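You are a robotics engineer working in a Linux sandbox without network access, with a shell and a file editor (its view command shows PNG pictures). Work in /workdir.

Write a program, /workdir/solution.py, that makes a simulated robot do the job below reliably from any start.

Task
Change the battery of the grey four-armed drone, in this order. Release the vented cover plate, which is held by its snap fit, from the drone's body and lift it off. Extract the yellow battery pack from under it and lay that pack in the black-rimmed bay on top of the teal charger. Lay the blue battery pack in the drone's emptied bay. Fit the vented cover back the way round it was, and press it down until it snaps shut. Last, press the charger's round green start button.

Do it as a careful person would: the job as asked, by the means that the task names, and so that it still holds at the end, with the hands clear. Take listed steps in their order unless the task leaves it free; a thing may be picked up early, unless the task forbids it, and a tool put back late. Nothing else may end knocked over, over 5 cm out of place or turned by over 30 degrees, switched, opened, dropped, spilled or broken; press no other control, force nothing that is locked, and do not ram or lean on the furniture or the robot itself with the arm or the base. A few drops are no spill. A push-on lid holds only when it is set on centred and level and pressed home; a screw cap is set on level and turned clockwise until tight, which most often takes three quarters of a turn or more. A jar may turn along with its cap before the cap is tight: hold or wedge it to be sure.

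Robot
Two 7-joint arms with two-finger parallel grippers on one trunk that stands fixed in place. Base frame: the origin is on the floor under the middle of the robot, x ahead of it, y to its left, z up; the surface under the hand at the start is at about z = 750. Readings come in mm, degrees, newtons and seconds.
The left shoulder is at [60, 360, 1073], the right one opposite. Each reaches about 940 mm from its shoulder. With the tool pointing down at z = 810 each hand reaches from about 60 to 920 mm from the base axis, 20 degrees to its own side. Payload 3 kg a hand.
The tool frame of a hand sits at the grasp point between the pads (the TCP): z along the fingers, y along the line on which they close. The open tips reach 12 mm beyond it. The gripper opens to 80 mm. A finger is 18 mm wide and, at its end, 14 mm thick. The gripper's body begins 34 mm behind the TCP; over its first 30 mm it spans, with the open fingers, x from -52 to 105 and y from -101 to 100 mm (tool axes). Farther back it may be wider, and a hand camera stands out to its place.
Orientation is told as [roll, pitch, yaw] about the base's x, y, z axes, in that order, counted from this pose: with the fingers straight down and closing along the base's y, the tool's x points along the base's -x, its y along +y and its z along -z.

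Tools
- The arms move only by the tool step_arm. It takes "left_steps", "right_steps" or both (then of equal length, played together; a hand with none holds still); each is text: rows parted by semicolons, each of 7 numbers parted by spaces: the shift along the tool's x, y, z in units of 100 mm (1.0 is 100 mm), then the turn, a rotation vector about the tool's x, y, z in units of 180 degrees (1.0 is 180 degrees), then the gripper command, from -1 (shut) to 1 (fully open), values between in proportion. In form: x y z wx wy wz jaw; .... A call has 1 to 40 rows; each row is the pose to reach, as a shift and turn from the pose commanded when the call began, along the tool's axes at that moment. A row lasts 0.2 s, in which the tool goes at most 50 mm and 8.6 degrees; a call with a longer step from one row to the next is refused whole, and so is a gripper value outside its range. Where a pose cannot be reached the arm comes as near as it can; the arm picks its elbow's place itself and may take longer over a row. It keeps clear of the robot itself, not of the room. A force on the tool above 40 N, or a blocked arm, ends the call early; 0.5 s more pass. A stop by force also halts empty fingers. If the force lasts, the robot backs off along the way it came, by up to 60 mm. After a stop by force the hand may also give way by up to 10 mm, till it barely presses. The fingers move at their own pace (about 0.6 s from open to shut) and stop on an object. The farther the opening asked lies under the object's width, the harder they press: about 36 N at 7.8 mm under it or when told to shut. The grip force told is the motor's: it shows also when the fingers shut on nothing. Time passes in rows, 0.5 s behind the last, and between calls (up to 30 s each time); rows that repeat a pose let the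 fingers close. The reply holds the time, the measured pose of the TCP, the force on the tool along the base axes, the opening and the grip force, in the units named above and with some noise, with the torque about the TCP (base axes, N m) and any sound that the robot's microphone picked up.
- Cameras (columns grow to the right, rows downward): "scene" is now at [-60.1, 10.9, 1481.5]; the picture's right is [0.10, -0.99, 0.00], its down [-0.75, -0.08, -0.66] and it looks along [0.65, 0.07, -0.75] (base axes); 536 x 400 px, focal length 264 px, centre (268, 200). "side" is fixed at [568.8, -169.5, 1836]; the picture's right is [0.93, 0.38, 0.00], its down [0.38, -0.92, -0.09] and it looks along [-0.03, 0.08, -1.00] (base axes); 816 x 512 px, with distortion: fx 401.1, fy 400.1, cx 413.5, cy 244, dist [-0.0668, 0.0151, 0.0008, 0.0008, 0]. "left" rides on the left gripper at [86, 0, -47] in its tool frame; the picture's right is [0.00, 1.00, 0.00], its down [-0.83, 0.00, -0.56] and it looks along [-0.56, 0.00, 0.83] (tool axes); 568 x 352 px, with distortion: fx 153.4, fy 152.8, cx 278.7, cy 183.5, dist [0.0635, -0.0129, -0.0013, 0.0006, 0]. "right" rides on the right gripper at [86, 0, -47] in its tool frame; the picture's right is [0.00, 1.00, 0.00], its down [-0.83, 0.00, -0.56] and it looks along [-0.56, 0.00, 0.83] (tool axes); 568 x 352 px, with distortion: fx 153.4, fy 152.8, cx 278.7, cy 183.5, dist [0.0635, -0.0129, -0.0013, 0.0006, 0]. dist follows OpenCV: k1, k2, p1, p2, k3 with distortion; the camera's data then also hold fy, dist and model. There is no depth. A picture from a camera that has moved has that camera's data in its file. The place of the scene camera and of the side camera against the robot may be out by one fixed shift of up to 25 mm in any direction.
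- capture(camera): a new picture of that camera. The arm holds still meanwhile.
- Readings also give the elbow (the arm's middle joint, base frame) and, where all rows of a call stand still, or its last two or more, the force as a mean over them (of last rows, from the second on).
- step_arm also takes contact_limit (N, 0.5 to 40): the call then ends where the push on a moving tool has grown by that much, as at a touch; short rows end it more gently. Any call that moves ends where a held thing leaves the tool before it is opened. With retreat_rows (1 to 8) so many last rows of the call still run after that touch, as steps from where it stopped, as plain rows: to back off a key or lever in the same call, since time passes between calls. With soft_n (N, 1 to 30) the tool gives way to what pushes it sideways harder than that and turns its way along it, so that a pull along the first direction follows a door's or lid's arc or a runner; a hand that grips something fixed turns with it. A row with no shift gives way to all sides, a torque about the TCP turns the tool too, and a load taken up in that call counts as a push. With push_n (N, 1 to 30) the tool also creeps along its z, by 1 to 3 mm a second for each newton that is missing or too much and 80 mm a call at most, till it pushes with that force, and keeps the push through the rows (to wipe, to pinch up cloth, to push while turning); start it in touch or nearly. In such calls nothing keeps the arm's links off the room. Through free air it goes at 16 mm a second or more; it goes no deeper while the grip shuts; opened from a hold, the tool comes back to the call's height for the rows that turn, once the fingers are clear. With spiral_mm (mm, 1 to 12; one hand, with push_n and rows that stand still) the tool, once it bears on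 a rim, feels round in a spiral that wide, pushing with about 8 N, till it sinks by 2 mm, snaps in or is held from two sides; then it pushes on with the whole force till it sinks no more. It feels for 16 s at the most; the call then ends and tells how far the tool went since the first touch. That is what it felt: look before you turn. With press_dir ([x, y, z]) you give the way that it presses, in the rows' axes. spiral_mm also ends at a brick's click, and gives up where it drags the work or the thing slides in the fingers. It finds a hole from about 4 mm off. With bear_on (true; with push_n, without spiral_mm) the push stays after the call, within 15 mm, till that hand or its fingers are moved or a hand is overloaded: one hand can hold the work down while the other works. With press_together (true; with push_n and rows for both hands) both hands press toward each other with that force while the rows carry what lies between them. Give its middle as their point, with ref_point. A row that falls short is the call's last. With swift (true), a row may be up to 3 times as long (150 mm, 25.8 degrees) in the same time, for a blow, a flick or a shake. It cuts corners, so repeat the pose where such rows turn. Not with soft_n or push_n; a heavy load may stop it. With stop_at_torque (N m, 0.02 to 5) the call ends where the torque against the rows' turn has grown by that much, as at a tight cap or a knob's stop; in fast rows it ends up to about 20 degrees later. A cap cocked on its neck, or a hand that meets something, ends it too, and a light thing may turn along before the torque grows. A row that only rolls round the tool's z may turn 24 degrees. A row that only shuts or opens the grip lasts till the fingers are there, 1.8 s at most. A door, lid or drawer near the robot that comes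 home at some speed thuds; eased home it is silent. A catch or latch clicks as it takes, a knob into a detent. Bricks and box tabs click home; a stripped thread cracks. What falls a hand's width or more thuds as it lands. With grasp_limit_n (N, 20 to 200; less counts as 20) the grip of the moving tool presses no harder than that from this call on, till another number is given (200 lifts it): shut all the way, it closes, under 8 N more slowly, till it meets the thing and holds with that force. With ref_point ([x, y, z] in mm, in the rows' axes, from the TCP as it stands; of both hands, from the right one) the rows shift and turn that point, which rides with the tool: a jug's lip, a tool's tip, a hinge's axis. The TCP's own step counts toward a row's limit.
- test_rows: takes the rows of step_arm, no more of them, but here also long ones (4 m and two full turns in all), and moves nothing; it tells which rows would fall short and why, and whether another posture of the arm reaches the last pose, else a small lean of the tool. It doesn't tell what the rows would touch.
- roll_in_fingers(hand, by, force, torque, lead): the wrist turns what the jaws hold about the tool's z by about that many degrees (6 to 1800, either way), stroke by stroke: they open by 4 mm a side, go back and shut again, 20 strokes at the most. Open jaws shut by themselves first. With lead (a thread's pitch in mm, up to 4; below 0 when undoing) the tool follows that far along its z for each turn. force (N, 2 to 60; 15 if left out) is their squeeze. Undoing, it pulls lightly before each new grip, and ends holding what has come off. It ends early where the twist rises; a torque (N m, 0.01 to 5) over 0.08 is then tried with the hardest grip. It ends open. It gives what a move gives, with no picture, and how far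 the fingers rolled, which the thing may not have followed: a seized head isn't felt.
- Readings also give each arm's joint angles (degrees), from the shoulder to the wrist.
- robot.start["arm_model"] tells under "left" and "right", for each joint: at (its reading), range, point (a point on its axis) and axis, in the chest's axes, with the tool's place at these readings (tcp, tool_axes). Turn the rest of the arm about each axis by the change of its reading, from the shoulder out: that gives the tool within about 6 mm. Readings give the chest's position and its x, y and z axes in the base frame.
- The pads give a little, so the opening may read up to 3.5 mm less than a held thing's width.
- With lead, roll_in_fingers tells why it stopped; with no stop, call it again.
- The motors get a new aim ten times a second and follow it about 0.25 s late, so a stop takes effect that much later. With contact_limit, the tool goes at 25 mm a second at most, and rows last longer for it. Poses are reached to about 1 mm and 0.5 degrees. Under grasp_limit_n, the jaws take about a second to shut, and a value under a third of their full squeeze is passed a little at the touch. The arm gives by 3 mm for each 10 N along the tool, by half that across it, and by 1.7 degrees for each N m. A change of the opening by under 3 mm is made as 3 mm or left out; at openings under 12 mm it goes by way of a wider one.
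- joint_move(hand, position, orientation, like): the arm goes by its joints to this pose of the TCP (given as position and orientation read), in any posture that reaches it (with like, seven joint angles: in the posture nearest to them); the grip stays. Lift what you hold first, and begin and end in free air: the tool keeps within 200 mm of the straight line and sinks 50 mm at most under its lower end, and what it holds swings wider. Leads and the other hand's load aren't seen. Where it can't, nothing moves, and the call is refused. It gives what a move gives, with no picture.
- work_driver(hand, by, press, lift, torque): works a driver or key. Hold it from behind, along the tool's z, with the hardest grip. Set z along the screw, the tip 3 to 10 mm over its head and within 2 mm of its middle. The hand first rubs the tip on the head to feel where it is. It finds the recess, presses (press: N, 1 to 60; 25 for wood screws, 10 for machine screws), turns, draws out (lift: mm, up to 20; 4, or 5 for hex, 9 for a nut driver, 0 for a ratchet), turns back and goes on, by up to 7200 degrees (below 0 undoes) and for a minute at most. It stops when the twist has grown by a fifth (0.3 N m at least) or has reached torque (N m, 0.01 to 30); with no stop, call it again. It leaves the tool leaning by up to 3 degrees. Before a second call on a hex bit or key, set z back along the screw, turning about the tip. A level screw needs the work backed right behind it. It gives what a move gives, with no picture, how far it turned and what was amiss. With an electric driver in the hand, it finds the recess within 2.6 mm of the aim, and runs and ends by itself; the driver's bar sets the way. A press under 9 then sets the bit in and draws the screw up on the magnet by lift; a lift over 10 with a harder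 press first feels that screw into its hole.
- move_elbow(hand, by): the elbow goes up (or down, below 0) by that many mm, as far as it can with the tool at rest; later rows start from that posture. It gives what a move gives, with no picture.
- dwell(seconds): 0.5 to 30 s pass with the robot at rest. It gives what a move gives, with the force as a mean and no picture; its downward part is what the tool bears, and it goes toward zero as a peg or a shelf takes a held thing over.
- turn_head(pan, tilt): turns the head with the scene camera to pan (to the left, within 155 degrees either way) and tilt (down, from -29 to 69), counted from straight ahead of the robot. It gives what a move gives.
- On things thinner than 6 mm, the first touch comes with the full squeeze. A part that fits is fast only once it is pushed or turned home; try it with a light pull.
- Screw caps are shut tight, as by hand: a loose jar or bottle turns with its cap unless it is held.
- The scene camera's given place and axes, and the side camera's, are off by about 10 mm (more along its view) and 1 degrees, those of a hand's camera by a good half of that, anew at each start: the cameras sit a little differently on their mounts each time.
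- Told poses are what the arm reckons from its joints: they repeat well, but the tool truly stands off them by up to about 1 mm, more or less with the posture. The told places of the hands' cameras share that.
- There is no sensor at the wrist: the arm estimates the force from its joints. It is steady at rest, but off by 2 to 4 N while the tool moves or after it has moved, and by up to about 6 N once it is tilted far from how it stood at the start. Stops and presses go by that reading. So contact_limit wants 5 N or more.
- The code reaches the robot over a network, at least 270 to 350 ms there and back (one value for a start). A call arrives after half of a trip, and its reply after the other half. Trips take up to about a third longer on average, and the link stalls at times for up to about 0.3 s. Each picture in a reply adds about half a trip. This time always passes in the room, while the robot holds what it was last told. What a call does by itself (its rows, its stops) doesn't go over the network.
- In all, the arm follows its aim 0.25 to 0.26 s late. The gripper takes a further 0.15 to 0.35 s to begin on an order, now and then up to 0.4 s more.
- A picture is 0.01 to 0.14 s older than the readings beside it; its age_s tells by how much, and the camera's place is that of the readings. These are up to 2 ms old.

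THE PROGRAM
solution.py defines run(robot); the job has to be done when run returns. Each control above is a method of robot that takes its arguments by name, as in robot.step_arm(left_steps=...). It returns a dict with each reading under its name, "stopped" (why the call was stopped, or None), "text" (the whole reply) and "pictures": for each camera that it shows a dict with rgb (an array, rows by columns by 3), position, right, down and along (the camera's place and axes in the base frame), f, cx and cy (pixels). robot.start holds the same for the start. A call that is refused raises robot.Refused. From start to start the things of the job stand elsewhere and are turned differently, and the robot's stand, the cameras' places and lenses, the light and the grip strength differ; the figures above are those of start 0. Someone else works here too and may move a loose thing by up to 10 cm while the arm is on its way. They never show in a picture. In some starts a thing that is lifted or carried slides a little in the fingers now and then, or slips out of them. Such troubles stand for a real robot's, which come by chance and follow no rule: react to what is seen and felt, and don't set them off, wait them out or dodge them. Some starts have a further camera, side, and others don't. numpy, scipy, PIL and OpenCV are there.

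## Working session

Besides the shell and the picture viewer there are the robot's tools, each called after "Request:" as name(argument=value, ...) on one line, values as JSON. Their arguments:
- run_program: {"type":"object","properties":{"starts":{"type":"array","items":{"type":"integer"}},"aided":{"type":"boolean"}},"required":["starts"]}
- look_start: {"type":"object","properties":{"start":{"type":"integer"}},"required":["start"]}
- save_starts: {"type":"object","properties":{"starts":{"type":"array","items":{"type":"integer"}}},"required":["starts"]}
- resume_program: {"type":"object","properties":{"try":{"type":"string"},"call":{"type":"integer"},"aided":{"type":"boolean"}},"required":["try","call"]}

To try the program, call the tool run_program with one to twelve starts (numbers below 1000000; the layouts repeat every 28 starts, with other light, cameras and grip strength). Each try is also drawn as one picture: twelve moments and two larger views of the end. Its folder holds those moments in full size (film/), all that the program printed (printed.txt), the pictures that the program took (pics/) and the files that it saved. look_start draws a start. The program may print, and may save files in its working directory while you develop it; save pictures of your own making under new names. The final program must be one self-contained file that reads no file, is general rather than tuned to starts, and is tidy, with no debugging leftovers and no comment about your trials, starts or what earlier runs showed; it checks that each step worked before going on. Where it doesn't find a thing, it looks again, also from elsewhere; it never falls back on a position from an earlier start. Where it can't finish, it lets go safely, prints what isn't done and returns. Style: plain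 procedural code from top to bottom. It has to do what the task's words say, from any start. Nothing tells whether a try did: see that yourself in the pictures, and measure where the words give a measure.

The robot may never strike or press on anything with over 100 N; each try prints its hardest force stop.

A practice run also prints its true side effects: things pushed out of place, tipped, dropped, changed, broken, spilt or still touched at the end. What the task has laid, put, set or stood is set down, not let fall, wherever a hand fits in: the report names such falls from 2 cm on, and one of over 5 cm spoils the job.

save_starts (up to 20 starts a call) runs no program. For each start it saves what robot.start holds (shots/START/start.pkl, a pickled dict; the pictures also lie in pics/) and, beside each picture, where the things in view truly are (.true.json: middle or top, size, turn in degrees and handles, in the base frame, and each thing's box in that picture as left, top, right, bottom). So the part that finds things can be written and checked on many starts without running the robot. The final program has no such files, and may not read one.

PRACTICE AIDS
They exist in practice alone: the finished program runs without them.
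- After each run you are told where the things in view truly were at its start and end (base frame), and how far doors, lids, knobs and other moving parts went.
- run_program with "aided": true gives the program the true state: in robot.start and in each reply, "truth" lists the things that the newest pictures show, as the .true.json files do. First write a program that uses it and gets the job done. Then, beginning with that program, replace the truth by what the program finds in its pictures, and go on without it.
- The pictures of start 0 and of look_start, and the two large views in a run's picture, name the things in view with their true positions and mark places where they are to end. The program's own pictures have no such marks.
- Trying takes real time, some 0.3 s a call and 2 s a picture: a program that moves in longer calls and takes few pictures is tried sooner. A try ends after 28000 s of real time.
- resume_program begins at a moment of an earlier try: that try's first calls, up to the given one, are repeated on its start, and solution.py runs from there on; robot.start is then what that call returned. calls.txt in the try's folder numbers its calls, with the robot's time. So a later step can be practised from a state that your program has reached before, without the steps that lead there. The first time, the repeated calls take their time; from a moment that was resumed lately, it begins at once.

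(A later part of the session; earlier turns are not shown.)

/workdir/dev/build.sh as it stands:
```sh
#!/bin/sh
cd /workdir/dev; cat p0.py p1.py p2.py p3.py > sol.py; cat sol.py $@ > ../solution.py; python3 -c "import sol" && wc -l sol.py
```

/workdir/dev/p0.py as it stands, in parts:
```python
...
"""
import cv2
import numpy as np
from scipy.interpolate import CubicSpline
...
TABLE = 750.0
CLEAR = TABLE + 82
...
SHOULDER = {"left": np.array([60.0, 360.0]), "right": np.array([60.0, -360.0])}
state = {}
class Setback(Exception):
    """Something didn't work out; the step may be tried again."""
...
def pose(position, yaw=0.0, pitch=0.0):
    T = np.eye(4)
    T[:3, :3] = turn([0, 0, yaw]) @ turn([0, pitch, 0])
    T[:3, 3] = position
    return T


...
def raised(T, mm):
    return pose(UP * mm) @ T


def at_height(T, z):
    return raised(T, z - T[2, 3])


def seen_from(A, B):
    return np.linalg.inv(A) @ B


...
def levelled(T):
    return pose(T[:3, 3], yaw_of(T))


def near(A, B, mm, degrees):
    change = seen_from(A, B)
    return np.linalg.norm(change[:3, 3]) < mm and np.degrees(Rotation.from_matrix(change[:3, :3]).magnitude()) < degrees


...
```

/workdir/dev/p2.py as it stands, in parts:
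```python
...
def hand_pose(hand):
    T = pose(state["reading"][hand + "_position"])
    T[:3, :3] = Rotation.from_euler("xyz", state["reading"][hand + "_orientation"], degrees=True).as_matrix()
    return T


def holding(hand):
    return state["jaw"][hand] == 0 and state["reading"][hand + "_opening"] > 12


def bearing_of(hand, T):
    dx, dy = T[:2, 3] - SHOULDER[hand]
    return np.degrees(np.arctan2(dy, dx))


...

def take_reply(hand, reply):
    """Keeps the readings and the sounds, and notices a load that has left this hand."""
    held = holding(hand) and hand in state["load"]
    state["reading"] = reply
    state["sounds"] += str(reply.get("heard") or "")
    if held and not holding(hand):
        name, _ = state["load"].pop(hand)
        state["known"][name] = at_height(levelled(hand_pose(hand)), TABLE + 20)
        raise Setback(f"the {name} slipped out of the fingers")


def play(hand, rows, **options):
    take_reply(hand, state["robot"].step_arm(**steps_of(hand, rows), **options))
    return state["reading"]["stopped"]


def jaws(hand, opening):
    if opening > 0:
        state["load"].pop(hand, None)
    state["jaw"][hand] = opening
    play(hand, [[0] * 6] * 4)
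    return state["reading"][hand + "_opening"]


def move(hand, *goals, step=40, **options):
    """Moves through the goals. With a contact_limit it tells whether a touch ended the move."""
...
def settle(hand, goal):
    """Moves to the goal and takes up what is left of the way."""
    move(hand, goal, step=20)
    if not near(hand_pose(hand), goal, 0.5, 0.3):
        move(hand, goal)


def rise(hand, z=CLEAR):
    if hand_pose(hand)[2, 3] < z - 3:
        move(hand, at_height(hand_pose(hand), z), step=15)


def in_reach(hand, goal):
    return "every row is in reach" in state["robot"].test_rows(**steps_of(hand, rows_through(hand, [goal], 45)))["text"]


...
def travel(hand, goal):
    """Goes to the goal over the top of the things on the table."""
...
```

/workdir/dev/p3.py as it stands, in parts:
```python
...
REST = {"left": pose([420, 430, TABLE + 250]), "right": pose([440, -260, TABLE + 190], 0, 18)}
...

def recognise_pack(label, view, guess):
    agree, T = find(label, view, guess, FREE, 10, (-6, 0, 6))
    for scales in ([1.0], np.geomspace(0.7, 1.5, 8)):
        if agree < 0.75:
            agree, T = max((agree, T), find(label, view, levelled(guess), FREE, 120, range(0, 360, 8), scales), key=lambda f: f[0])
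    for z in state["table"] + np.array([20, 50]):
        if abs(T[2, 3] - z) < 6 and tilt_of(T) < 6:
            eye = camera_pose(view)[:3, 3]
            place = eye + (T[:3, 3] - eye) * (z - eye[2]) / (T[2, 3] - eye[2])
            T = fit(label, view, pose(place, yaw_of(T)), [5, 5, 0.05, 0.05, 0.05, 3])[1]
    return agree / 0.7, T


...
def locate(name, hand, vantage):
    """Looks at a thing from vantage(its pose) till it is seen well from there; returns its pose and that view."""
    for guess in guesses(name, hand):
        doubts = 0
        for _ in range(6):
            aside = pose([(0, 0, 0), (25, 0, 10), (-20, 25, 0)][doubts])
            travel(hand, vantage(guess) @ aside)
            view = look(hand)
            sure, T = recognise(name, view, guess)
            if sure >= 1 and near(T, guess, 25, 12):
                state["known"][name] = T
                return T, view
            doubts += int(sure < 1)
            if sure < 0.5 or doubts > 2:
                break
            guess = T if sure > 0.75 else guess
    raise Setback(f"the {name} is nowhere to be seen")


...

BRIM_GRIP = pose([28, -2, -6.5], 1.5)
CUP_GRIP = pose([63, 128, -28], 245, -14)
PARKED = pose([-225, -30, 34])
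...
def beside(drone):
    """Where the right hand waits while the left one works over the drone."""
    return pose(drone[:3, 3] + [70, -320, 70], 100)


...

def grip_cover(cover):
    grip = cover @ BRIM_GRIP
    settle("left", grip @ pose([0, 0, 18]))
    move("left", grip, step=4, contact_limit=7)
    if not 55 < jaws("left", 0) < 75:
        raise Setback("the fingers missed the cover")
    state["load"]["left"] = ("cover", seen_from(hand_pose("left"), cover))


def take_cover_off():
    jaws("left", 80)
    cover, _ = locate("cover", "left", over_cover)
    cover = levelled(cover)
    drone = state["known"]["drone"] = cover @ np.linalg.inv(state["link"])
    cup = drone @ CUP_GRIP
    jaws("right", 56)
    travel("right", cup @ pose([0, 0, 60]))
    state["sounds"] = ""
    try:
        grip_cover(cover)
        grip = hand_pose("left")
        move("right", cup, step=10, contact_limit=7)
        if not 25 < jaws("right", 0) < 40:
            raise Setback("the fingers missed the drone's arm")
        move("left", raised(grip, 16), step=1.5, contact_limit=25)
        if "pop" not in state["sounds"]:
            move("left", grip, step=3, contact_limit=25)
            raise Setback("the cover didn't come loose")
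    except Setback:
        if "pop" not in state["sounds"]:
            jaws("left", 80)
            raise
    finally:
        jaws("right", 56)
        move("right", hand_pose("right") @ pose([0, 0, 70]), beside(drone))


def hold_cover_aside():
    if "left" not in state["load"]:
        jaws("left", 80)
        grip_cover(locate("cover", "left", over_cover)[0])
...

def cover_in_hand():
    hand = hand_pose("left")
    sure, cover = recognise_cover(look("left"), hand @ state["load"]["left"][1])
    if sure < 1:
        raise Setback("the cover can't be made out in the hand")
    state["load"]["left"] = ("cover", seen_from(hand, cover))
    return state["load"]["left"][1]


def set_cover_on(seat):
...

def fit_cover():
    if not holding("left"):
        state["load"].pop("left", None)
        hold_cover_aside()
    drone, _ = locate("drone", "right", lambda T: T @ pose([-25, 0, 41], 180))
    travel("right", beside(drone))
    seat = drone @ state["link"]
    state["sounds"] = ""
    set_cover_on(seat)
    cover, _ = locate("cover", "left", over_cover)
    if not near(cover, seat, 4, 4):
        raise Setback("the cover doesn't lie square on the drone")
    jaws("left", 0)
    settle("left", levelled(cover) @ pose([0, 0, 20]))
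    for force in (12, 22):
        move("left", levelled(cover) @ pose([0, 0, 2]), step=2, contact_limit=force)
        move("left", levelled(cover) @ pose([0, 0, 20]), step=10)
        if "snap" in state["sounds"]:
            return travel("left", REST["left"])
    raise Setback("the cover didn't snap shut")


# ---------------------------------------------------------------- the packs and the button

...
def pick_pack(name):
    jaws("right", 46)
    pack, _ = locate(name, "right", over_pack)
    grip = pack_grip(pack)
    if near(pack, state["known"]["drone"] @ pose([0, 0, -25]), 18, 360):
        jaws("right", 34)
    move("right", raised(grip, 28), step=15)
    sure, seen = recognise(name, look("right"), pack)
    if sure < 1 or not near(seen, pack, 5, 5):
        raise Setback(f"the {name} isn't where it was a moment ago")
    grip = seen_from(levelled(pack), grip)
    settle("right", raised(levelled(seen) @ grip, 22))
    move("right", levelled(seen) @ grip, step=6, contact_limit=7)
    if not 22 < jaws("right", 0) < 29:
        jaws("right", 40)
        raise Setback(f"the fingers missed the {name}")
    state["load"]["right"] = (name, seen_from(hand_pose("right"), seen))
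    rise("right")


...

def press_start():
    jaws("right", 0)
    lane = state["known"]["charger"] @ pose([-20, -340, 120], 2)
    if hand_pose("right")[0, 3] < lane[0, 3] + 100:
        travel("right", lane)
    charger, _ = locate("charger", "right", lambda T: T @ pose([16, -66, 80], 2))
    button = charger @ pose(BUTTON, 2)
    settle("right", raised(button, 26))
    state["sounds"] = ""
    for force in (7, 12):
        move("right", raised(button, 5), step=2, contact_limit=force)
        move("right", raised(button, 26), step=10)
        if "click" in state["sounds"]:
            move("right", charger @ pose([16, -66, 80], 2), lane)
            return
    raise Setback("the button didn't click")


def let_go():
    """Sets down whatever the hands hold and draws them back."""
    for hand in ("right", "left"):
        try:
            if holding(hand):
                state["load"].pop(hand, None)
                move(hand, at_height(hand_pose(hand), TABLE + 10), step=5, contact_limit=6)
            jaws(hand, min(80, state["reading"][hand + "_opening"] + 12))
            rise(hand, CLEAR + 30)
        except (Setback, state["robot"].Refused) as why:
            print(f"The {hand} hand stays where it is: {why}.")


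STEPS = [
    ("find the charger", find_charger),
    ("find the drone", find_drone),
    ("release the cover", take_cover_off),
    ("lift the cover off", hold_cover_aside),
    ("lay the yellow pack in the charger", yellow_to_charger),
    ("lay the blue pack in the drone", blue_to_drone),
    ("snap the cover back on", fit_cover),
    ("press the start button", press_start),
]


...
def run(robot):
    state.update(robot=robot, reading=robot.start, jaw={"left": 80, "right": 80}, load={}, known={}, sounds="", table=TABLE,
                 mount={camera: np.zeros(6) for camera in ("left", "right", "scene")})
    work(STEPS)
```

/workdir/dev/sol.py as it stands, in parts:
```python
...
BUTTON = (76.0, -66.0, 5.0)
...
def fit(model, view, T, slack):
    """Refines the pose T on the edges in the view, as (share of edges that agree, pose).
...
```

```bash
cd /workdir/dev; python3 - <<'E'
s=open('p2.py').read()
a=s.index('def take_reply'); b=s.index('def play(')
s=s[:a]+'''def take_reply(hand, reply):
    """Keeps the readings and what the sounds tell, and notices a load that has left a hand."""
    state["reading"] = reply
    for sound in re.findall("pop|snap|click", str(reply.get("heard"))):
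        if sound == "click":
            state["clicked"] = True
        else:
            state["latched"] = sound == "snap"
    for side, (name, grasped) in list(state["load"].items()):
        if reply[side + "_opening"] < 12:
            del state["load"][side]
            state["known"][name] = at_height(levelled(hand_pose(side) @ grasped), state["table"] + 20)
            if side == hand:
                raise Setback(f"the {name} slipped out of the fingers")


'''+s[b:]
a=s.index('def holding'); b=s.index('def bearing_of')
s=s[:a]+s[b:]
s=s.replace('''def in_reach(hand, goal):''','''def drawn_in(hand, goal):
    """The goal, brought nearer to the shoulder if it would stretch the arm."""
    out = goal[:2, 3] - SHOULDER[hand]
    return pose([*out * min(0, 775 / np.linalg.norm(out) - 1), 0]) @ goal


def in_reach(hand, goal):''')
open('p2.py','w').write(s.rstrip('\n')+'\n\n\n')
s=open('p0.py').read()
s=s.replace('import cv2\n','import re\n\nimport cv2\n')
open('p0.py','w').write(s)

s=open('p3.py').read()
s=s.replace('''            travel(hand, vantage(guess) @ aside)''','''            travel(hand, drawn_in(hand, vantage(guess) @ aside))''')
s=s.replace('''    for z in state["table"] + np.array([20, 50]):''','''    for z in state["table"] + np.array([23 if in_drone(T) else 20, 50]):''')
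s=s.replace('''def recognise_pack(''','''def in_drone(pack):
    return near(pack, state["known"]["drone"] @ pose([0, 0, -28]), 15, 360)


def recognise_pack(''')
s=s.replace('''BRIM_GRIP = pose([28, -2, -6.5], 1.5)
CUP_GRIP = pose([63, 128, -28], 245, -14)''','''BRIM_GRIP = pose([28, -2, -6], 1.5)
CUP_GRIP = pose([64.5, 130.5, -28], 245, -20)''')
a=s.index('def grip_cover'); b=s.index('def cover_in_hand')
s=s[:a]+'''def grip_cover(cover):
    """Takes the cover by its brim, with the fingertips above the drone's body."""
    grip = cover @ BRIM_GRIP
    settle("left", grip @ pose([0, 0, 18]))
    for _ in range(3):
        move("left", grip, step=4, contact_limit=7)
        width = jaws("left", 0)
        if 66 < width < 71.5:
            state["load"]["left"] = ("cover", seen_from(hand_pose("left"), cover))
            return
        jaws("left", 80)
        if not 55 < width < 76:
            break
        grip = grip @ pose([0, 0, 1.3 if width > 70 else -1.3])
    raise Setback("the fingers missed the cover's brim")


def release_cover():
    """The right hand holds the drone by one of its arms while the left one pulls the cover out of its snap fit."""
    jaws("left", 80)
    cover = levelled(locate("cover", "left", over_cover)[0])
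    drone = state["known"]["drone"] = cover @ np.linalg.inv(state["link"])
    cup = drone @ CUP_GRIP
    jaws("right", 56)
    travel("right", cup @ pose([0, 0, 60]))
    try:
        grip_cover(cover)
        grip = hand_pose("left")
        move("right", cup, step=10, contact_limit=10)
        if not 25 < jaws("right", 0) < 40:
            raise Setback("the fingers missed the drone's arm")
        move("left", raised(grip, 10), step=12)
        if state["latched"]:
            move("left", raised(grip, 1), step=3, contact_limit=8)
            raise Setback("the cover didn't come loose")
    finally:
        if state["latched"]:
            jaws("left", 80)
        jaws("right", 56)
        move("right", hand_pose("right") @ pose([0, 0, 70]), beside(drone))


def hold_cover():
    if state["latched"]:
        release_cover()
    elif "left" not in state["load"]:
        jaws("left", 80)
        grip_cover(locate("cover", "left", over_cover)[0])


def take_cover_off():
    hold_cover()
    parked = state["known"]["drone"] @ PARKED @ BRIM_GRIP
    rise("left", parked[2, 3])
    move("left", parked, step=25)


'''+s[b:]
a=s.index('def fit_cover'); b=s.index('# ---------------------------------------------------------------- the packs')
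s=s[:a]+'''def fit_cover():
    if not state["latched"]:
        take_cover_off()
        drone, _ = locate("drone", "right", lambda T: T @ pose([-25, 0, 41], 180))
        travel("right", beside(drone))
        set_cover_on(drone @ state["link"])
    cover, _ = locate("cover", "left", over_cover)
    if not state["latched"] and not near(cover, state["known"]["drone"] @ state["link"], 4, 4):
        raise Setback("the cover doesn't lie square on the drone")
    jaws("left", 0)
    for force in (12, 22):
        settle("left", levelled(cover) @ pose([0, 0, 20]))
        move("left", levelled(cover) @ pose([0, 0, 2]), step=2, contact_limit=force)
        rise("left")
        if state["latched"]:
            return travel("left", REST["left"])
    raise Setback("the cover didn't snap shut")


'''+s[b:]
s=s.replace('''    if near(pack, state["known"]["drone"] @ pose([0, 0, -25]), 18, 360):
        jaws("right", 34)
''','')
a=s.index('def press_start'); b=s.index('STEPS = [')
s=s[:a]+'''def press_start():
    jaws("right", 0)
    lane = state["known"]["charger"] @ pose([-20, -340, 120], 2)
    if hand_pose("right")[0, 3] < lane[0, 3] + 100:
        travel("right", lane)
    charger, _ = locate("charger", "right", lambda T: T @ pose([16, -66, 80], 2))
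    button = levelled(charger) @ pose(BUTTON, 2)
    move("right", raised(button, 30), step=20)
    settle("right", raised(button, 16))
    state["clicked"], idle = False, state["reading"]["right_force"][2]
    for _ in range(11):
        play("right", [[0, 0, 0.005, 0, 0, 0], [0, 0, 0.01, 0, 0, 0]])
        if state["clicked"] or state["reading"]["right_force"][2] > idle + 15:
            break
    move("right", raised(button, 30), charger @ pose([16, -66, 80], 2), step=20)
    if not state["clicked"]:
        raise Setback("the button didn't click")


def draw_back():
    travel("right", state["known"]["charger"] @ pose([-20, -340, 120], 2))


def let_go():
    """Sets down what the hands hold, if possible where it was taken up, and draws them back."""
    for hand in ("right", "left"):
        try:
            if hand in state["load"]:
                name, grasped = state["load"][hand]
                with suppress(Setback):
                    travel(hand, at_height(levelled(state["known"][name] @ np.linalg.inv(grasped)), CLEAR))
                move(hand, at_height(hand_pose(hand), state["table"] + 10), step=5, contact_limit=7)
            jaws(hand, min(80, state["reading"][hand + "_opening"] + 12))
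            rise(hand, CLEAR + 30)
        except (Setback, state["robot"].Refused) as why:
            print(f"The {hand} hand stays where it is: {why}.")


'''+s[b:]
s=s.replace('''    ("release the cover", take_cover_off),
    ("lift the cover off", hold_cover_aside),
''','''    ("release the cover and lift it off", take_cover_off),
''')
s=s.replace('''    ("press the start button", press_start),
''','''    ("press the start button", press_start),
    ("draw the hand back", draw_back),
''')
s=s.replace('known={}, sounds="", table=TABLE,','known={}, table=TABLE, latched=True,')
open('p3.py','w').write(s)
s=open('p0.py').read()
s=s.replace('import re\n','import re\nfrom contextlib import suppress\n')
open('p0.py','w').write(s)
E
grep -n "sounds\|holding" p*.py; ./build.sh dbg.py
```

```text
p2.py:52:    """Keeps the readings and what the sounds tell, and notices a load that has left a hand."""
917 sol.py
```

Request:
run_program(starts=[1,3,8,9,10,11], aided=true)

```text
start 1: the program ran to its end; ended at 305 s after 196 calls; force stops 0; side effects: none; picture: runs/021_start1/film.png
truly, at the start (base frame, mm): drone frame middle [415.0, 187.0, 780.0], turned -90.0 degrees; yellow battery pack middle [415.0, 169.0, 790.0], turned -90.0 degrees; charger bay top [862.0, -344.0, 780.0], turned -90.0 degrees; blue battery pack middle [413.0, -232.0, 760.0], turned -125.0 degrees; drone battery bay top [415.0, 169.0, 753.0], turned -102.0 degrees; charger start button middle [796.0, -420.0, 782.0], slid to -0.0 (shut 0.0, open 2.0); vented cover middle [419.0, 171.0, 796.0], turned -90.0 degrees; space key middle [615.0, 167.0, 755.0], slid to -0.0 (shut 0.0, open 1.0); left alt key middle [612.0, 237.0, 755.0], slid to -0.0 (shut 0.0, open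 1.0); letter v key middle [632.0, 196.0, 756.0], slid to -0.0 (shut 0.0, open 1.0); letter c key middle [631.0, 214.0, 756.0], slid to -0.0 (shut 0.0, open 1.0); letter b key middle [632.0, 177.0, 756.0], slid to -0.0 (shut 0.0, open 1.0); function key middle [611.0, 262.0, 755.0], slid to -0.0 (shut 0.0, open 1.0); letter x key middle [630.0, 233.0, 756.0], slid to -0.0 (shut 0.0, open 1.0); letter n key middle [633.0, 159.0, 756.0], slid to -0.0 (shut 0.0, open 1.0); letter z key middle [629.0, 251.0, 756.0], slid to -0.0 (shut 0.0, open 1.0)
truly, at the end (base frame, mm): drone frame middle [411.0, 187.0, 780.0], turned -88.0 degrees; yellow battery pack middle [862.0, -344.0, 790.0], turned -90.0 degrees; charger bay top [862.0, -344.0, 780.0], turned -90.0 degrees; blue battery pack middle [412.0, 171.0, 763.0], turned -103.0 degrees; drone battery bay top [412.0, 170.0, 753.0], turned -101.0 degrees; charger start button middle [796.0, -420.0, 782.0], slid to -0.0 (shut 0.0, open 2.0); brushless motor middle [548.0, -332.0, 762.0], turned -70.0 degrees; brushless motor middle [562.0, -381.0, 762.0], turned -25.0 degrees; brushless motor middle [599.0, -334.0, 762.0], turned 60.0 degrees; brushless motor middle [581.0, -426.0, 762.0], turned -170.0 degrees; orange propeller middle [555.0, -475.0, 753.0], turned -62.0 degrees; steel parts dish middle [688.0, -400.0, 771.0], turned -90.0 degrees; insulating tape middle [682.0, -225.0, 759.0], turned -90.0 degrees; spare drone shell middle [471.0, 490.0, 765.0], turned -90.0 degrees; orange propeller middle [573.0, -523.0, 753.0], turned 13.0 degrees; wireless mouse middle [664.0, -143.0, 765.0], turned -87.0 degrees
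truly, parts that move: charger start button slides from 0 (shut) to 2 (open) mm: -0 at the start, -0 to 1.4 on the way, -0 at the end; space key slides from 0 (shut) to 1 (open) mm: -0 at the start, -0 to -0 on the way, -0 at the end; left alt key slides from 0 (shut) to 1 (open) mm: -0 at the start, -0 to -0 on the way, -0 at the end; letter v key slides from 0 (shut) to 1 (open) mm: -0 at the start, -0 to -0 on the way, -0 at the end; letter c key slides from 0 (shut) to 1 (open) mm: -0 at the start, -0 to -0 on the way, -0 at the end; letter b key slides from 0 (shut) to 1 (open) mm: -0 at the start, -0 to -0 on the way, -0 at the end; function key slides from 0 (shut) to 1 (open) mm: -0 at the start, -0 to -0 on the way, -0 at the end; letter x key slides from 0 (shut) to 1 (open) mm: -0 at the start, -0 to -0 on the way, -0 at the end
Trying to release the cover and lift it off: the cover didn't come loose.
Trying to release the cover and lift it off: the cover didn't come loose.
The battery is changed and the charger started.

start 3: the program ran to its end; ended at 174 s after 112 calls; force stops 0; side effects: none; picture: runs/021_start3/film.png
truly, at the start (base frame, mm): drone frame middle [365.0, 187.0, 780.0], turned -90.0 degrees; yellow battery pack middle [365.0, 169.0, 790.0], turned -90.0 degrees; charger bay top [812.0, -344.0, 780.0], turned -90.0 degrees; blue battery pack middle [232.0, -300.0, 760.0], turned 2.0 degrees; drone battery bay top [365.0, 169.0, 753.0], turned -102.0 degrees; charger start button middle [746.0, -420.0, 782.0], slid to -0.0 (shut 0.0, open 2.0); right alt key middle [567.0, 98.0, 755.0], slid to -0.0 (shut 0.0, open 1.0); comma key middle [584.0, 122.0, 756.0], slid to -0.0 (shut 0.0, open 1.0);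 dot key middle [585.0, 104.0, 756.0], slid to -0.0 (shut 0.0, open 1.0); letter m key middle [584.0, 140.0, 756.0], slid to -0.0 (shut 0.0, open 1.0); menu key middle [568.0, 73.0, 755.0], slid to -0.0 (shut 0.0, open 1.0); space key middle [565.0, 167.0, 755.0], slid to -0.0 (shut 0.0, open 1.0); slash key middle [586.0, 85.0, 756.0], slid to -0.0 (shut 0.0, open 1.0); letter n key middle [583.0, 159.0, 756.0], slid to -0.0 (shut 0.0, open 1.0); letter l key middle [603.0, 113.0, 757.0], slid to -0.0 (shut 0.0, open 1.0); letter k key middle [602.0, 132.0, 757.0], slid to -0.0 (shut 0.0, open 1.0)
truly, at the end (base frame, mm): drone frame middle [364.0, 188.0, 780.0], turned -89.0 degrees; yellow battery pack middle [812.0, -343.0, 790.0], turned -90.0 degrees; charger bay top [812.0, -344.0, 780.0], turned -90.0 degrees; blue battery pack middle [232.0, -300.0, 760.0], turned 2.0 degrees; charger start button middle [746.0, -420.0, 782.0], slid to -0.0 (shut 0.0, open 2.0); vented cover middle [369.0, 171.0, 797.0], turned -92.0 degrees; brushless motor middle [498.0, -332.0, 762.0], turned -70.0 degrees; brushless motor middle [512.0, -381.0, 762.0], turned -25.0 degrees; brushless motor middle [549.0, -334.0, 762.0], turned 60.0 degrees; brushless motor middle [531.0, -426.0, 762.0], turned -170.0 degrees; orange propeller middle [505.0, -475.0, 753.0], turned -62.0 degrees; space key middle [565.0, 167.0, 755.0], slid to -0.0 (shut 0.0, open 1.0); right alt key middle [567.0, 98.0, 755.0], slid to -0.0 (shut 0.0, open 1.0); menu key middle [568.0, 73.0, 755.0], slid to -0.0 (shut 0.0, open 1.0); letter n key middle [583.0, 159.0, 756.0], slid to -0.0 (shut 0.0, open 1.0); letter m key middle [584.0, 140.0, 756.0], slid to -0.0 (shut 0.0, open 1.0)
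truly, parts that move: charger start button slides from 0 (shut) to 2 (open) mm: -0 at the start, -0 to -0 on the way, -0 at the end; right alt key slides from 0 (shut) to 1 (open) mm: -0 at the start, -0 to -0 on the way, -0 at the end; comma key slides from 0 (shut) to 1 (open) mm: -0 at the start, -0 to -0 on the way, -0 at the end; dot key slides from 0 (shut) to 1 (open) mm: -0 at the start, -0 to -0 on the way, -0 at the end; letter m key slides from 0 (shut) to 1 (open) mm: -0 at the start, -0 to -0 on the way, -0 at the end; menu key slides from 0 (shut) to 1 (open) mm: -0 at the start, -0 to -0 on the way, -0 at the end; space key slides from 0 (shut) to 1 (open) mm: -0 at the start, -0 to -0 on the way, -0 at the end; slash key slides from 0 (shut) to 1 (open) mm: -0 at the start, -0 to -0 on the way, -0 at the end
Trying to lay the blue pack in the drone: the right arm finds no way there.
Trying to lay the blue pack in the drone: the right arm finds no way there.
Trying to lay the blue pack in the drone: the right arm finds no way there.
Trying to lay the blue pack in the drone: the right arm finds no way there.
Trying to lay the blue pack in the drone: the right arm finds no way there.
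Not done: lay the blue pack in the drone; snap the cover back on; press the start button; draw the hand back.

start 8: the program ran to its end; ended at 273 s after 172 calls; force stops 0; side effects: none; picture: runs/021_start8/film.png
truly, at the start (base frame, mm): drone frame middle [415.0, 237.0, 780.0], turned -90.0 degrees; yellow battery pack middle [415.0, 219.0, 790.0], turned -90.0 degrees; charger bay top [862.0, -294.0, 780.0], turned -90.0 degrees; blue battery pack middle [465.0, -42.0, 760.0], turned -176.0 degrees; drone battery bay top [415.0, 219.0, 753.0], turned -102.0 degrees; charger start button middle [796.0, -370.0, 782.0], slid to -0.0 (shut 0.0, open 2.0); vented cover middle [419.0, 221.0, 796.0], turned -90.0 degrees; space key middle [615.0, 217.0, 755.0], slid to -0.0 (shut 0.0, open 1.0); brushless motor middle [548.0, -282.0, 762.0], turned -70.0 degrees; left alt key middle [612.0, 287.0, 755.0], slid to -0.0 (shut 0.0, open 1.0); letter v key middle [632.0, 246.0, 756.0], slid to -0.0 (shut 0.0, open 1.0); letter b key middle [632.0, 227.0, 756.0], slid to -0.0 (shut 0.0, open 1.0); letter c key middle [631.0, 264.0, 756.0], slid to -0.0 (shut 0.0, open 1.0); letter n key middle [633.0, 209.0, 756.0], slid to -0.0 (shut 0.0, open 1.0); letter x key middle [630.0, 283.0, 756.0], slid to -0.0 (shut 0.0, open 1.0); function key middle [611.0, 312.0, 755.0], slid to -0.0 (shut 0.0, open 1.0)
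truly, at the end (base frame, mm): drone frame middle [414.0, 237.0, 780.0], turned -89.0 degrees; yellow battery pack middle [862.0, -294.0, 790.0], turned -90.0 degrees; charger bay top [862.0, -294.0, 780.0], turned -90.0 degrees; blue battery pack middle [414.0, 219.0, 763.0], turned -101.0 degrees; charger start button middle [796.0, -370.0, 782.0], slid to -0.0 (shut 0.0, open 2.0); brushless motor middle [548.0, -282.0, 762.0], turned -70.0 degrees; brushless motor middle [562.0, -331.0, 762.0], turned -25.0 degrees; brushless motor middle [599.0, -284.0, 762.0], turned 60.0 degrees; brushless motor middle [581.0, -376.0, 762.0], turned -170.0 degrees; orange propeller middle [555.0, -425.0, 753.0], turned -62.0 degrees; steel parts dish middle [688.0, -350.0, 771.0], turned -90.0 degrees; insulating tape middle [682.0, -175.0, 759.0], turned -90.0 degrees; orange propeller middle [573.0, -473.0, 753.0], turned 13.0 degrees; usb stick middle [643.0, -455.0, 754.0], turned -75.0 degrees; wireless mouse middle [664.0, -93.0, 765.0], turned -87.0 degrees; spare drone shell middle [471.0, 540.0, 765.0], turned -90.0 degrees
truly, parts that move: charger start button slides from 0 (shut) to 2 (open) mm: -0 at the start, -0 to 1.7 on the way, -0 at the end; space key slides from 0 (shut) to 1 (open) mm: -0 at the start, -0 to -0 on the way, -0 at the end; left alt key slides from 0 (shut) to 1 (open) mm: -0 at the start, -0 to -0 on the way, -0 at the end; letter v key slides from 0 (shut) to 1 (open) mm: -0 at the start, -0 to -0 on the way, -0 at the end; letter b key slides from 0 (shut) to 1 (open) mm: -0 at the start, -0 to -0 on the way, -0 at the end; letter c key slides from 0 (shut) to 1 (open) mm: -0 at the start, -0 to -0 on the way, -0 at the end; letter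 n key slides from 0 (shut) to 1 (open) mm: -0 at the start, -0 to -0 on the way, -0 at the end; letter x key slides from 0 (shut) to 1 (open) mm: -0 at the start, -0 to -0 on the way, -0 at the end
Trying to release the cover and lift it off: the cover didn't come loose.
The battery is changed and the charger started.

start 9: the program ran to its end; ended at 240 s after 148 calls; force stops 0; side effects: none; picture: runs/021_start9/film.png
truly, at the start (base frame, mm): drone frame middle [365.0, 187.0, 780.0], turned -90.0 degrees; yellow battery pack middle [365.0, 169.0, 790.0], turned -90.0 degrees; charger bay top [812.0, -344.0, 780.0], turned -90.0 degrees; blue battery pack middle [466.0, -80.0, 760.0], turned 8.0 degrees; drone battery bay top [365.0, 169.0, 753.0], turned -102.0 degrees; charger start button middle [746.0, -420.0, 782.0], slid to -0.0 (shut 0.0, open 2.0); desktop computer middle [823.0, 87.0, 1091.0], turned -88.0 degrees; computer power button middle [785.0, 21.0, 897.0], slid to -0.0 (shut 0.0, open 2.0); earbud case lid middle [755.0, 60.0, 815.0], turned to -0.0 degrees (shut 0.0, open 110.0); lid middle [729.0, 343.0, 848.0], turned -115.0 degrees; brushless motor middle [498.0, -332.0, 762.0], turned -70.0 degrees; seven key middle [637.0, 165.0, 759.0], slid to -0.0 (shut 0.0, open 1.0); eight key middle [637.0, 147.0, 759.0], slid to -0.0 (shut 0.0, open 1.0); f six key middle [658.0, 164.0, 760.0], slid to -0.0 (shut 0.0, open 1.0); f seven key middle [659.0, 146.0, 760.0], slid to -0.0 (shut 0.0, open 1.0); six key middle [636.0, 184.0, 759.0], slid to -0.0 (shut 0.0, open 1.0)
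truly, at the end (base frame, mm): drone frame middle [363.0, 186.0, 780.0], turned -89.0 degrees; yellow battery pack middle [812.0, -344.0, 790.0], turned -90.0 degrees; charger bay top [812.0, -344.0, 780.0], turned -90.0 degrees; blue battery pack middle [363.0, 168.0, 763.0], turned -101.0 degrees; charger start button middle [746.0, -420.0, 782.0], slid to -0.0 (shut 0.0, open 2.0); brushless motor middle [498.0, -332.0, 762.0], turned -70.0 degrees; brushless motor middle [512.0, -381.0, 762.0], turned -25.0 degrees; brushless motor middle [549.0, -334.0, 762.0], turned 60.0 degrees; brushless motor middle [531.0, -426.0, 762.0], turned -170.0 degrees; orange propeller middle [505.0, -475.0, 753.0], turned -62.0 degrees; steel parts dish middle [638.0, -400.0, 771.0], turned -90.0 degrees; insulating tape middle [632.0, -225.0, 759.0], turned -90.0 degrees; red printed clip middle [430.0, 485.0, 763.0], turned -90.0 degrees; spare drone shell middle [422.0, 489.0, 765.0], turned -90.0 degrees; orange propeller middle [523.0, -523.0, 753.0], turned 13.0 degrees; grey printed clip middle [414.0, 503.0, 762.0], turned -90.0 degrees
truly, parts that move: charger start button slides from 0 (shut) to 2 (open) mm: -0 at the start, -0 to 1.5 on the way, -0 at the end; computer power button slides from 0 (shut) to 2 (open) mm: -0 at the start, -0 to -0 on the way, -0 at the end; earbud case lid turns from 0 (shut) to 110 (open) degrees: -0 at the start, -0 to -0 on the way, -0 at the end; seven key slides from 0 (shut) to 1 (open) mm: -0 at the start, -0 to -0 on the way, -0 at the end; eight key slides from 0 (shut) to 1 (open) mm: -0 at the start, -0 to -0 on the way, -0 at the end; f six key slides from 0 (shut) to 1 (open) mm: -0 at the start, -0 to -0 on the way, -0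 at the end; f seven key slides from 0 (shut) to 1 (open) mm: -0 at the start, -0 to -0 on the way, -0 at the end; six key slides from 0 (shut) to 1 (open) mm: -0 at the start, -0 to -0 on the way, -0 at the end
The battery is changed and the charger started.

start 10: the program ran to its end; ended at 293 s after 174 calls; force stops 0; side effects: none; picture: runs/021_start10/film.png
truly, at the start (base frame, mm): drone frame middle [365.0, 187.0, 780.0], turned -90.0 degrees; yellow battery pack middle [365.0, 169.0, 790.0], turned -90.0 degrees; charger bay top [812.0, -344.0, 780.0], turned -90.0 degrees; blue battery pack middle [473.0, -262.0, 760.0], turned 144.0 degrees; charger start button middle [746.0, -420.0, 782.0], slid to -0.0 (shut 0.0, open 2.0); lid middle [729.0, 343.0, 848.0], turned -115.0 degrees; pocket notebook middle [749.0, 309.0, 821.0], turned -88.0 degrees; five key middle [635.0, 202.0, 759.0], slid to -0.0 (shut 0.0, open 1.0); f four key middle [656.0, 209.0, 760.0], slid to -0.0 (shut 0.0, open 1.0); four key middle [635.0, 221.0, 759.0], slid to -0.0 (shut 0.0, open 1.0); six key middle [636.0, 184.0, 759.0], slid to -0.0 (shut 0.0, open 1.0); f three key middle [656.0, 227.0, 760.0], slid to -0.0 (shut 0.0, open 1.0); f five key middle [657.0, 183.0, 760.0], slid to -0.0 (shut 0.0, open 1.0); letter r key middle [617.0, 211.0, 758.0], slid to -0.0 (shut 0.0, open 1.0); letter t key middle [618.0, 192.0, 758.0], slid to -0.0 (shut 0.0, open 1.0); three key middle [634.0, 239.0, 759.0], slid to -0.0 (shut 0.0, open 1.0)
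truly, at the end (base frame, mm): drone frame middle [364.0, 186.0, 780.0], turned -90.0 degrees; yellow battery pack middle [812.0, -346.0, 790.0], turned -90.0 degrees; charger bay top [812.0, -344.0, 780.0], turned -90.0 degrees; blue battery pack middle [364.0, 170.0, 763.0], turned -103.0 degrees; charger start button middle [746.0, -420.0, 782.0], slid to -0.0 (shut 0.0, open 2.0); brushless motor middle [498.0, -332.0, 762.0], turned -70.0 degrees; brushless motor middle [512.0, -381.0, 762.0], turned -25.0 degrees; brushless motor middle [549.0, -334.0, 762.0], turned 60.0 degrees; brushless motor middle [531.0, -426.0, 762.0], turned -170.0 degrees; orange propeller middle [505.0, -475.0, 753.0], turned -62.0 degrees; steel parts dish middle [638.0, -400.0, 771.0], turned -90.0 degrees; insulating tape middle [632.0, -225.0, 759.0], turned -90.0 degrees; red printed clip middle [430.0, 485.0, 763.0], turned -90.0 degrees; spare drone shell middle [422.0, 489.0, 765.0], turned -90.0 degrees; grey printed clip middle [414.0, 503.0, 762.0], turned -90.0 degrees; printed socket block middle [398.0, 515.0, 767.0], turned -90.0 degrees
truly, parts that move: charger start button slides from 0 (shut) to 2 (open) mm: -0 at the start, -0 to 1.2 on the way, -0 at the end; five key slides from 0 (shut) to 1 (open) mm: -0 at the start, -0 to -0 on the way, -0 at the end; f four key slides from 0 (shut) to 1 (open) mm: -0 at the start, -0 to -0 on the way, -0 at the end; four key slides from 0 (shut) to 1 (open) mm: -0 at the start, -0 to -0 on the way, -0 at the end; six key slides from 0 (shut) to 1 (open) mm: -0 at the start, -0 to -0 on the way, -0 at the end; f three key slides from 0 (shut) to 1 (open) mm: -0 at the start, -0 to -0 on the way, -0 at the end; f five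 key slides from 0 (shut) to 1 (open) mm: -0 at the start, -0 to -0 on the way, -0 at the end; letter r key slides from 0 (shut) to 1 (open) mm: -0 at the start, -0 to -0 on the way, -0 at the end
The battery is changed and the charger started.

start 11: the program ran to its end; ended at 247 s after 150 calls; force stops 0; side effects: none; picture: runs/021_start11/film.png
truly, at the start (base frame, mm): drone frame middle [365.0, 187.0, 780.0], turned -90.0 degrees; yellow battery pack middle [365.0, 169.0, 790.0], turned -90.0 degrees; charger bay top [812.0, -344.0, 780.0], turned -90.0 degrees; blue battery pack middle [344.0, -240.0, 760.0], turned -40.0 degrees; charger start button middle [746.0, -420.0, 782.0], slid to -0.0 (shut 0.0, open 2.0); computer power button middle [785.0, 21.0, 897.0], slid to -0.0 (shut 0.0, open 2.0); desktop computer middle [823.0, 88.0, 1091.0], turned -88.0 degrees; earbud case lid middle [755.0, 60.0, 815.0], turned to -0.0 degrees (shut 0.0, open 110.0); nine key middle [638.0, 129.0, 759.0], slid to -0.0 (shut 0.0, open 1.0); earbud case middle [755.0, 38.0, 815.0], turned -88.0 degrees; brushless motor middle [549.0, -334.0, 762.0], turned 60.0 degrees; zero key middle [639.0, 110.0, 759.0], slid to -0.0 (shut 0.0, open 1.0); letter o key middle [620.0, 119.0, 758.0], slid to -0.0 (shut 0.0, open 1.0); letter i key middle [620.0, 137.0, 758.0], slid to -0.0 (shut 0.0, open 1.0); eight key middle [637.0, 147.0, 759.0], slid to -0.0 (shut 0.0, open 1.0); f eight key middle [659.0, 128.0, 760.0], slid to -0.0 (shut 0.0, open 1.0)
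truly, at the end (base frame, mm): drone frame middle [365.0, 187.0, 780.0], turned -90.0 degrees; yellow battery pack middle [812.0, -344.0, 790.0], turned -90.0 degrees; charger bay top [812.0, -344.0, 780.0], turned -90.0 degrees; blue battery pack middle [364.0, 168.0, 763.0], turned -103.0 degrees; drone battery bay top [365.0, 170.0, 753.0], turned -103.0 degrees; charger start button middle [746.0, -420.0, 782.0], slid to -0.0 (shut 0.0, open 2.0); brushless motor middle [498.0, -332.0, 762.0], turned -70.0 degrees; brushless motor middle [512.0, -381.0, 762.0], turned -25.0 degrees; brushless motor middle [549.0, -334.0, 762.0], turned 60.0 degrees; brushless motor middle [531.0, -426.0, 762.0], turned -170.0 degrees; orange propeller middle [505.0, -475.0, 753.0], turned -62.0 degrees; steel parts dish middle [638.0, -400.0, 771.0], turned -90.0 degrees; insulating tape middle [632.0, -225.0, 759.0], turned -90.0 degrees; red printed clip middle [430.0, 485.0, 763.0], turned -90.0 degrees; spare drone shell middle [421.0, 490.0, 765.0], turned -90.0 degrees; grey printed clip middle [414.0, 503.0, 762.0], turned -90.0 degrees
truly, parts that move: charger start button slides from 0 (shut) to 2 (open) mm: -0 at the start, -0 to 1.6 on the way, -0 at the end; computer power button slides from 0 (shut) to 2 (open) mm: -0 at the start, -0 to -0 on the way, -0 at the end; earbud case lid turns from 0 (shut) to 110 (open) degrees: -0 at the start, -0 to -0 on the way, -0 at the end; nine key slides from 0 (shut) to 1 (open) mm: -0 at the start, -0 to -0 on the way, -0 at the end; zero key slides from 0 (shut) to 1 (open) mm: -0 at the start, -0 to -0 on the way, -0 at the end; letter o key slides from 0 (shut) to 1 (open) mm: -0 at the start, -0 to -0 on the way, -0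 at the end; letter i key slides from 0 (shut) to 1 (open) mm: -0 at the start, -0 to -0 on the way, -0 at the end; eight key slides from 0 (shut) to 1 (open) mm: -0 at the start, -0 to -0 on the way, -0 at the end
The battery is changed and the charger started.
```

```bash
cd /workdir/runs; f(){ sed -n "/== release/,/== lay the yel/p" $1/notes.txt | grep -v "capture\|^    " | sed 's/ j\[[^]]*\]//; s/step_ //' | cut -c1-150; }; f 021_start1; echo; f 021_start8 | head -24; echo;  sed -n "/== lay the blue/,\$p" 021_start3/notes.txt | cut -c1-260 | head -16
```

```text
== release the cover and lift it off @30
31 60s left [405.7, 117.6, 840.1] [-0.2, 0.2, -99.5] F[-0.4, 0.1, -0.5] o79.9  
33 62s left [406.9, 141.2, 836.2] [0.4, -0.2, -100.9] F[1.5, -1.4, -1.3] o79.9  
35 65s right [484.8, -149.6, 874.7] [0.0, 0.0, 100.1] F[-0.2, 0.9, 1.7] o55.9  
37 67s right [544.9, 67.5, 833.4] [0.3, -20.0, 142.8] F[-0.4, -1.0, 0.2] o55.9  
38 68s left [407.4, 141.8, 815.9] [-0.2, -0.2, -100.8] F[0.3, -2.5, -0.8] o79.9  
39 70s left [407.3, 141.9, 798.4] [-0.2, 0.3, -100.8] F[-0.3, -0.9, 1.2] o79.9  
40 72s left [407.3, 141.8, 798.3] [-0.3, 0.3, -100.8] F[-0.1, -0.9, 0.7] o69.6  
41 76s right [528.9, 80.0, 777.3] [-0.3, -20.2, 142.8] F[0.0, -0.6, 0.5] o55.9  
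42 78s right [528.7, 80.0, 777.2] [-0.3, -20.2, 142.9] F[-0.2, -2.9, 0.8] o31.9  
43 79s left [407.2, 142.0, 806.7] [-0.4, 0.4, -100.7] F[1.2, -0.8, -4.8] o69.4  
44 80s left [407.0, 141.6, 802.6] [1.0, 0.0, -100.9] F[-1.6, 1.8, 2.4] o68.6  
45 82s left [407.4, 141.5, 800.5] [-0.1, 0.4, -101.4] F[1.2, -2.1, -1.5] o79.7  
46 84s right [528.5, 80.0, 777.2] [-0.2, -20.1, 142.7] F[0.4, 0.5, -0.1] o55.9  
47 86s right [547.5, 65.6, 842.7] [-0.2, -20.0, 142.7] F[-0.1, 0.4, 0.6] o55.9  
48 89s right [485.1, -148.8, 875.2] [0.3, -0.4, 100.2] F[-0.7, 0.7, 1.0] o55.9  
!! the cover didn't come loose
== release the cover and lift it off @48
49 90s left [407.2, 141.3, 800.6] [-0.1, 0.4, -101.4] F[-0.4, -0.1, -1.1] o79.7  
50 92s left [406.4, 141.3, 831.7] [-0.1, 0.4, -101.4] F[0.1, -0.6, -3.1] o79.7  
52 93s left [407.9, 141.7, 836.5] [0.0, -0.1, -100.9] F[0.1, -1.8, -3.7] o79.7  
54 97s right [485.1, -148.8, 875.2] [0.2, -0.4, 100.2] F[0.0, 0.7, 0.8] o55.9  
56 100s right [545.6, 69.4, 831.8] [0.3, -19.9, 143.5] F[0.7, -0.9, 0.6] o55.9  
57 101s left [406.3, 140.6, 816.5] [0.0, -0.1, -100.4] F[-1.3, -0.5, 0.8] o79.7  
58 102s left [406.4, 141.8, 816.4] [0.0, -0.1, -99.9] F[0.8, -0.1, 0.6] o79.7  
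59 104s left [406.5, 141.7, 798.3] [0.0, -0.1, -100.4] F[-1.4, -0.6, 0.8] o79.7  
60 106s left [406.4, 141.8, 798.0] [0.0, -0.1, -100.4] F[-1.0, -1.7, 0.0] o69.8  
61 109s right [527.7, 81.4, 776.8] [-0.1, -20.0, 143.5] F[0.5, 0.7, 1.1] o55.9  
62 111s right [527.8, 81.1, 777.0] [-0.1, -19.9, 143.5] F[-0.4, 0.0, 1.0] o31.9  
63 112s left [406.2, 142.2, 807.2] [0.2, 0.2, -100.3] F[2.8, -1.3, -5.4] o68.9  
64 113s left [406.2, 141.7, 801.7] [1.2, -0.5, -100.3] F[1.5, 2.0, 4.6] o68.6  
65 116s left [406.1, 141.9, 802.3] [1.1, -0.5, -100.2] F[0.0, -0.2, -0.3] o79.7  
66 118s right [528.2, 81.6, 776.9] [-0.1, -19.9, 143.3] F[-0.1, -0.4, -0.6] o55.9  
67 119s right [547.5, 67.3, 842.4] [-0.1, -19.9, 143.3] F[0.7, 0.7, -0.1] o55.9  
68 122s right [484.2, -149.2, 874.6] [0.1, -0.1, 100.0] F[0.0, 0.8, 1.0] o55.9  
!! the cover didn't come loose
== release the cover and lift it off @68
69 123s left [406.3, 141.7, 802.2] [1.1, -0.5, -100.2] F[-0.5, -0.2, -1.8] o79.7  
70 124s left [405.9, 141.1, 829.9] [0.1, -0.2, -100.7] F[0.6, -1.3, -1.3] o79.7  
72 126s left [407.5, 141.7, 835.6] [-0.5, -0.3, -100.2] F[0.7, -1.3, -1.3] o79.7  
74 129s right [484.3, -149.1, 874.6] [0.2, -0.1, 100.2] F[0.3, 0.3, 0.6] o55.9  
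76 132s right [545.4, 70.8, 834.0] [0.2, -19.9, 143.8] F[-0.1, -0.3, 1.1] o55.9  
77 133s left [405.6, 142.4, 816.6] [0.0, 0.3, -100.2] F[0.9, -1.6, 0.3] o79.7  
78 134s left [405.6, 141.4, 815.2] [0.1, -0.2, -99.2] F[0.9, 0.1, -0.4] o79.7  
79 136s left [405.8, 141.9, 798.8] [0.0, -0.2, -99.7] F[0.4, -0.4, -0.5] o79.7  
80 138s left [406.2, 142.1, 799.0] [-0.1, 0.2, -99.7] F[1.6, 0.2, 0.0] o69.6 pop 
81 141s right [527.8, 83.2, 777.1] [-0.1, -20.2, 144.2] F[0.4, 0.3, 0.9] o55.9  
82 143s right [527.8, 83.1, 777.1] [0.0, -20.2, 144.2] F[0.4, 0.5, 0.9] o31.9  
83 144s left [405.7, 142.4, 808.6] [-0.1, 0.2, -99.7] F[1.2, -1.2, -1.9] o69.6  
84 146s right [527.9, 83.0, 777.2] [0.0, -20.2, 144.2] F[0.3, 0.4, 0.6] o55.9  
85 147s right [547.2, 68.9, 842.6] [0.0, -20.2, 144.2] F[0.3, 0.9, -0.1] o55.9  
86 150s right [483.3, -148.9, 874.6] [0.0, -0.2, 99.9] F[0.1, 0.5, 1.0] o55.9  
87 151s left [405.5, 142.8, 833.2] [-0.1, 0.2, -99.7] F[1.3, 0.1, -2.2] o69.6  
88 154s left [419.7, 370.1, 832.1] [0.0, 0.1, -99.7] F[2.0, -1.4, -1.2] o69.6  
== lay the yellow pack in the charger @88

== release the cover and lift it off @30
31 60s left [405.0, 167.2, 840.3] [-0.5, 0.2, -99.8] F[-0.5, -0.1, -0.1] o80.0  
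33 62s left [406.8, 191.9, 836.1] [0.2, -0.2, -100.4] F[-0.8, -0.8, -1.8] o80.0  
35 65s right [484.4, -102.5, 871.8] [-0.1, -0.1, 100.0] F[0.1, 0.7, 0.5] o56.2  
37 68s right [545.7, 115.0, 833.2] [0.1, -19.9, 143.0] F[-0.8, -1.5, -0.2] o56.2  
38 69s left [407.1, 192.2, 815.6] [0.1, -0.1, -100.4] F[0.0, 0.6, -0.7] o80.0  
39 71s left [407.2, 192.3, 798.1] [0.0, 0.3, -100.4] F[0.7, -0.7, 0.1] o80.0  
40 73s left [407.1, 192.1, 797.9] [0.0, 0.2, -100.4] F[0.1, -0.6, 0.2] o69.4  
41 76s right [528.9, 127.9, 774.7] [0.3, -20.1, 142.7] F[0.8, -0.2, 1.0] o56.2  
42 78s right [528.6, 127.4, 774.8] [0.3, -20.1, 142.7] F[0.0, -0.3, 1.2] o32.0  
43 79s left [406.8, 192.5, 804.3] [-1.2, 0.5, -99.9] F[3.4, 0.5, -9.6] o69.4  
44 80s left [407.3, 192.4, 800.5] [-0.4, 0.1, -100.1] F[3.8, 2.4, -5.8] o69.4  
45 83s left [407.9, 192.3, 799.6] [-0.6, 0.0, -100.0] F[-1.2, 0.4, 0.6] o80.0  
46 85s right [529.4, 127.3, 775.2] [-0.2, -20.2, 142.9] F[-0.8, 0.2, 0.3] o55.8  
47 87s right [548.1, 112.9, 840.4] [-0.2, -20.2, 142.9] F[-0.3, 0.4, 0.2] o55.8  
48 89s right [485.4, -102.1, 874.0] [0.0, 0.2, 99.7] F[1.2, 1.0, 0.7] o55.8  
!! the cover didn't come loose
== release the cover and lift it off @48
49 91s left [407.2, 192.8, 800.3] [-0.6, 0.0, -100.0] F[0.0, -1.5, 0.9] o80.0  
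50 92s left [405.5, 191.8, 834.5] [1.3, 0.1, -101.0] F[-0.9, 0.0, -0.9] o80.0  
52 94s left [407.6, 191.6, 835.5] [0.0, -0.4, -100.6] F[0.1, -0.5, 0.1] o80.0  
54 96s right [485.5, -101.6, 874.1] [0.1, 0.3, 99.9] F[1.1, 0.7, 1.0] o55.8  
56 100s right [545.2, 114.8, 833.2] [-0.1, -20.2, 142.9] F[0.0, -0.3, 0.8] o55.8  
57 101s left [406.4, 192.7, 815.6] [-0.1, 0.1, -100.6] F[-1.0, -0.9, -0.2] o80.0  

== lay the blue pack in the drone @80
81 140s step_ right [412.2, -305.2, 851.3] [-0.1, 0.0, 90.0] F[1.9, -0.2, 1.2] o47.2 j[-54, -8, 69, 163, 21, 20, -96]  
82 capture scene #17 yellow [812, -343, 790] -90 t0 blue ba[232, -300, 760] 2 t0 drone b[364, 170, 753] -102 tNone vented [389, 398, 828] -92 t2
    spot(blue pack) -> [ 226. -314.  770.    0.    0.    0.]  2.1s
83 test right hand would fall short: row 8, 9, 10, 11, 12, 13 (row 8: joint 4 at its end (1 is at the shoulder); short by 14.0 mm and 6.0 degrees; no clear posture reac
84 REFUSED joint_move it found no way there; nothing moved
85 REFUSED joint_move it found no way there; nothing moved
!! the right arm finds no way there
== lay the blue pack in the drone @85
86 145s step_ right [412.2, -305.2, 851.3] [-0.2, 0.0, 90.0] F[1.8, -0.3, 1.4] o47.2 j[-54, -8, 69, 163, 21, 20, -96]  
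87 capture scene #18 yellow [812, -343, 790] -90 t0 blue ba[232, -300, 760] 2 t0 drone b[364, 170, 753] -102 tNone vented [389, 398, 828] -92 t2
    spot(blue pack) -> [ 226. -314.  770.    0.    0.    0.]  1.8s
88 test right hand would fall short: row 8, 9, 10, 11, 12, 13 (row 8: joint 4 at its end (1 is at the shoulder); short by 14.0 mm and 6.0 degrees; no clear posture reac
89 REFUSED joint_move it found no way there; nothing moved
90 REFUSED joint_move it found no way there; nothing moved
!! the right arm finds no way there
```

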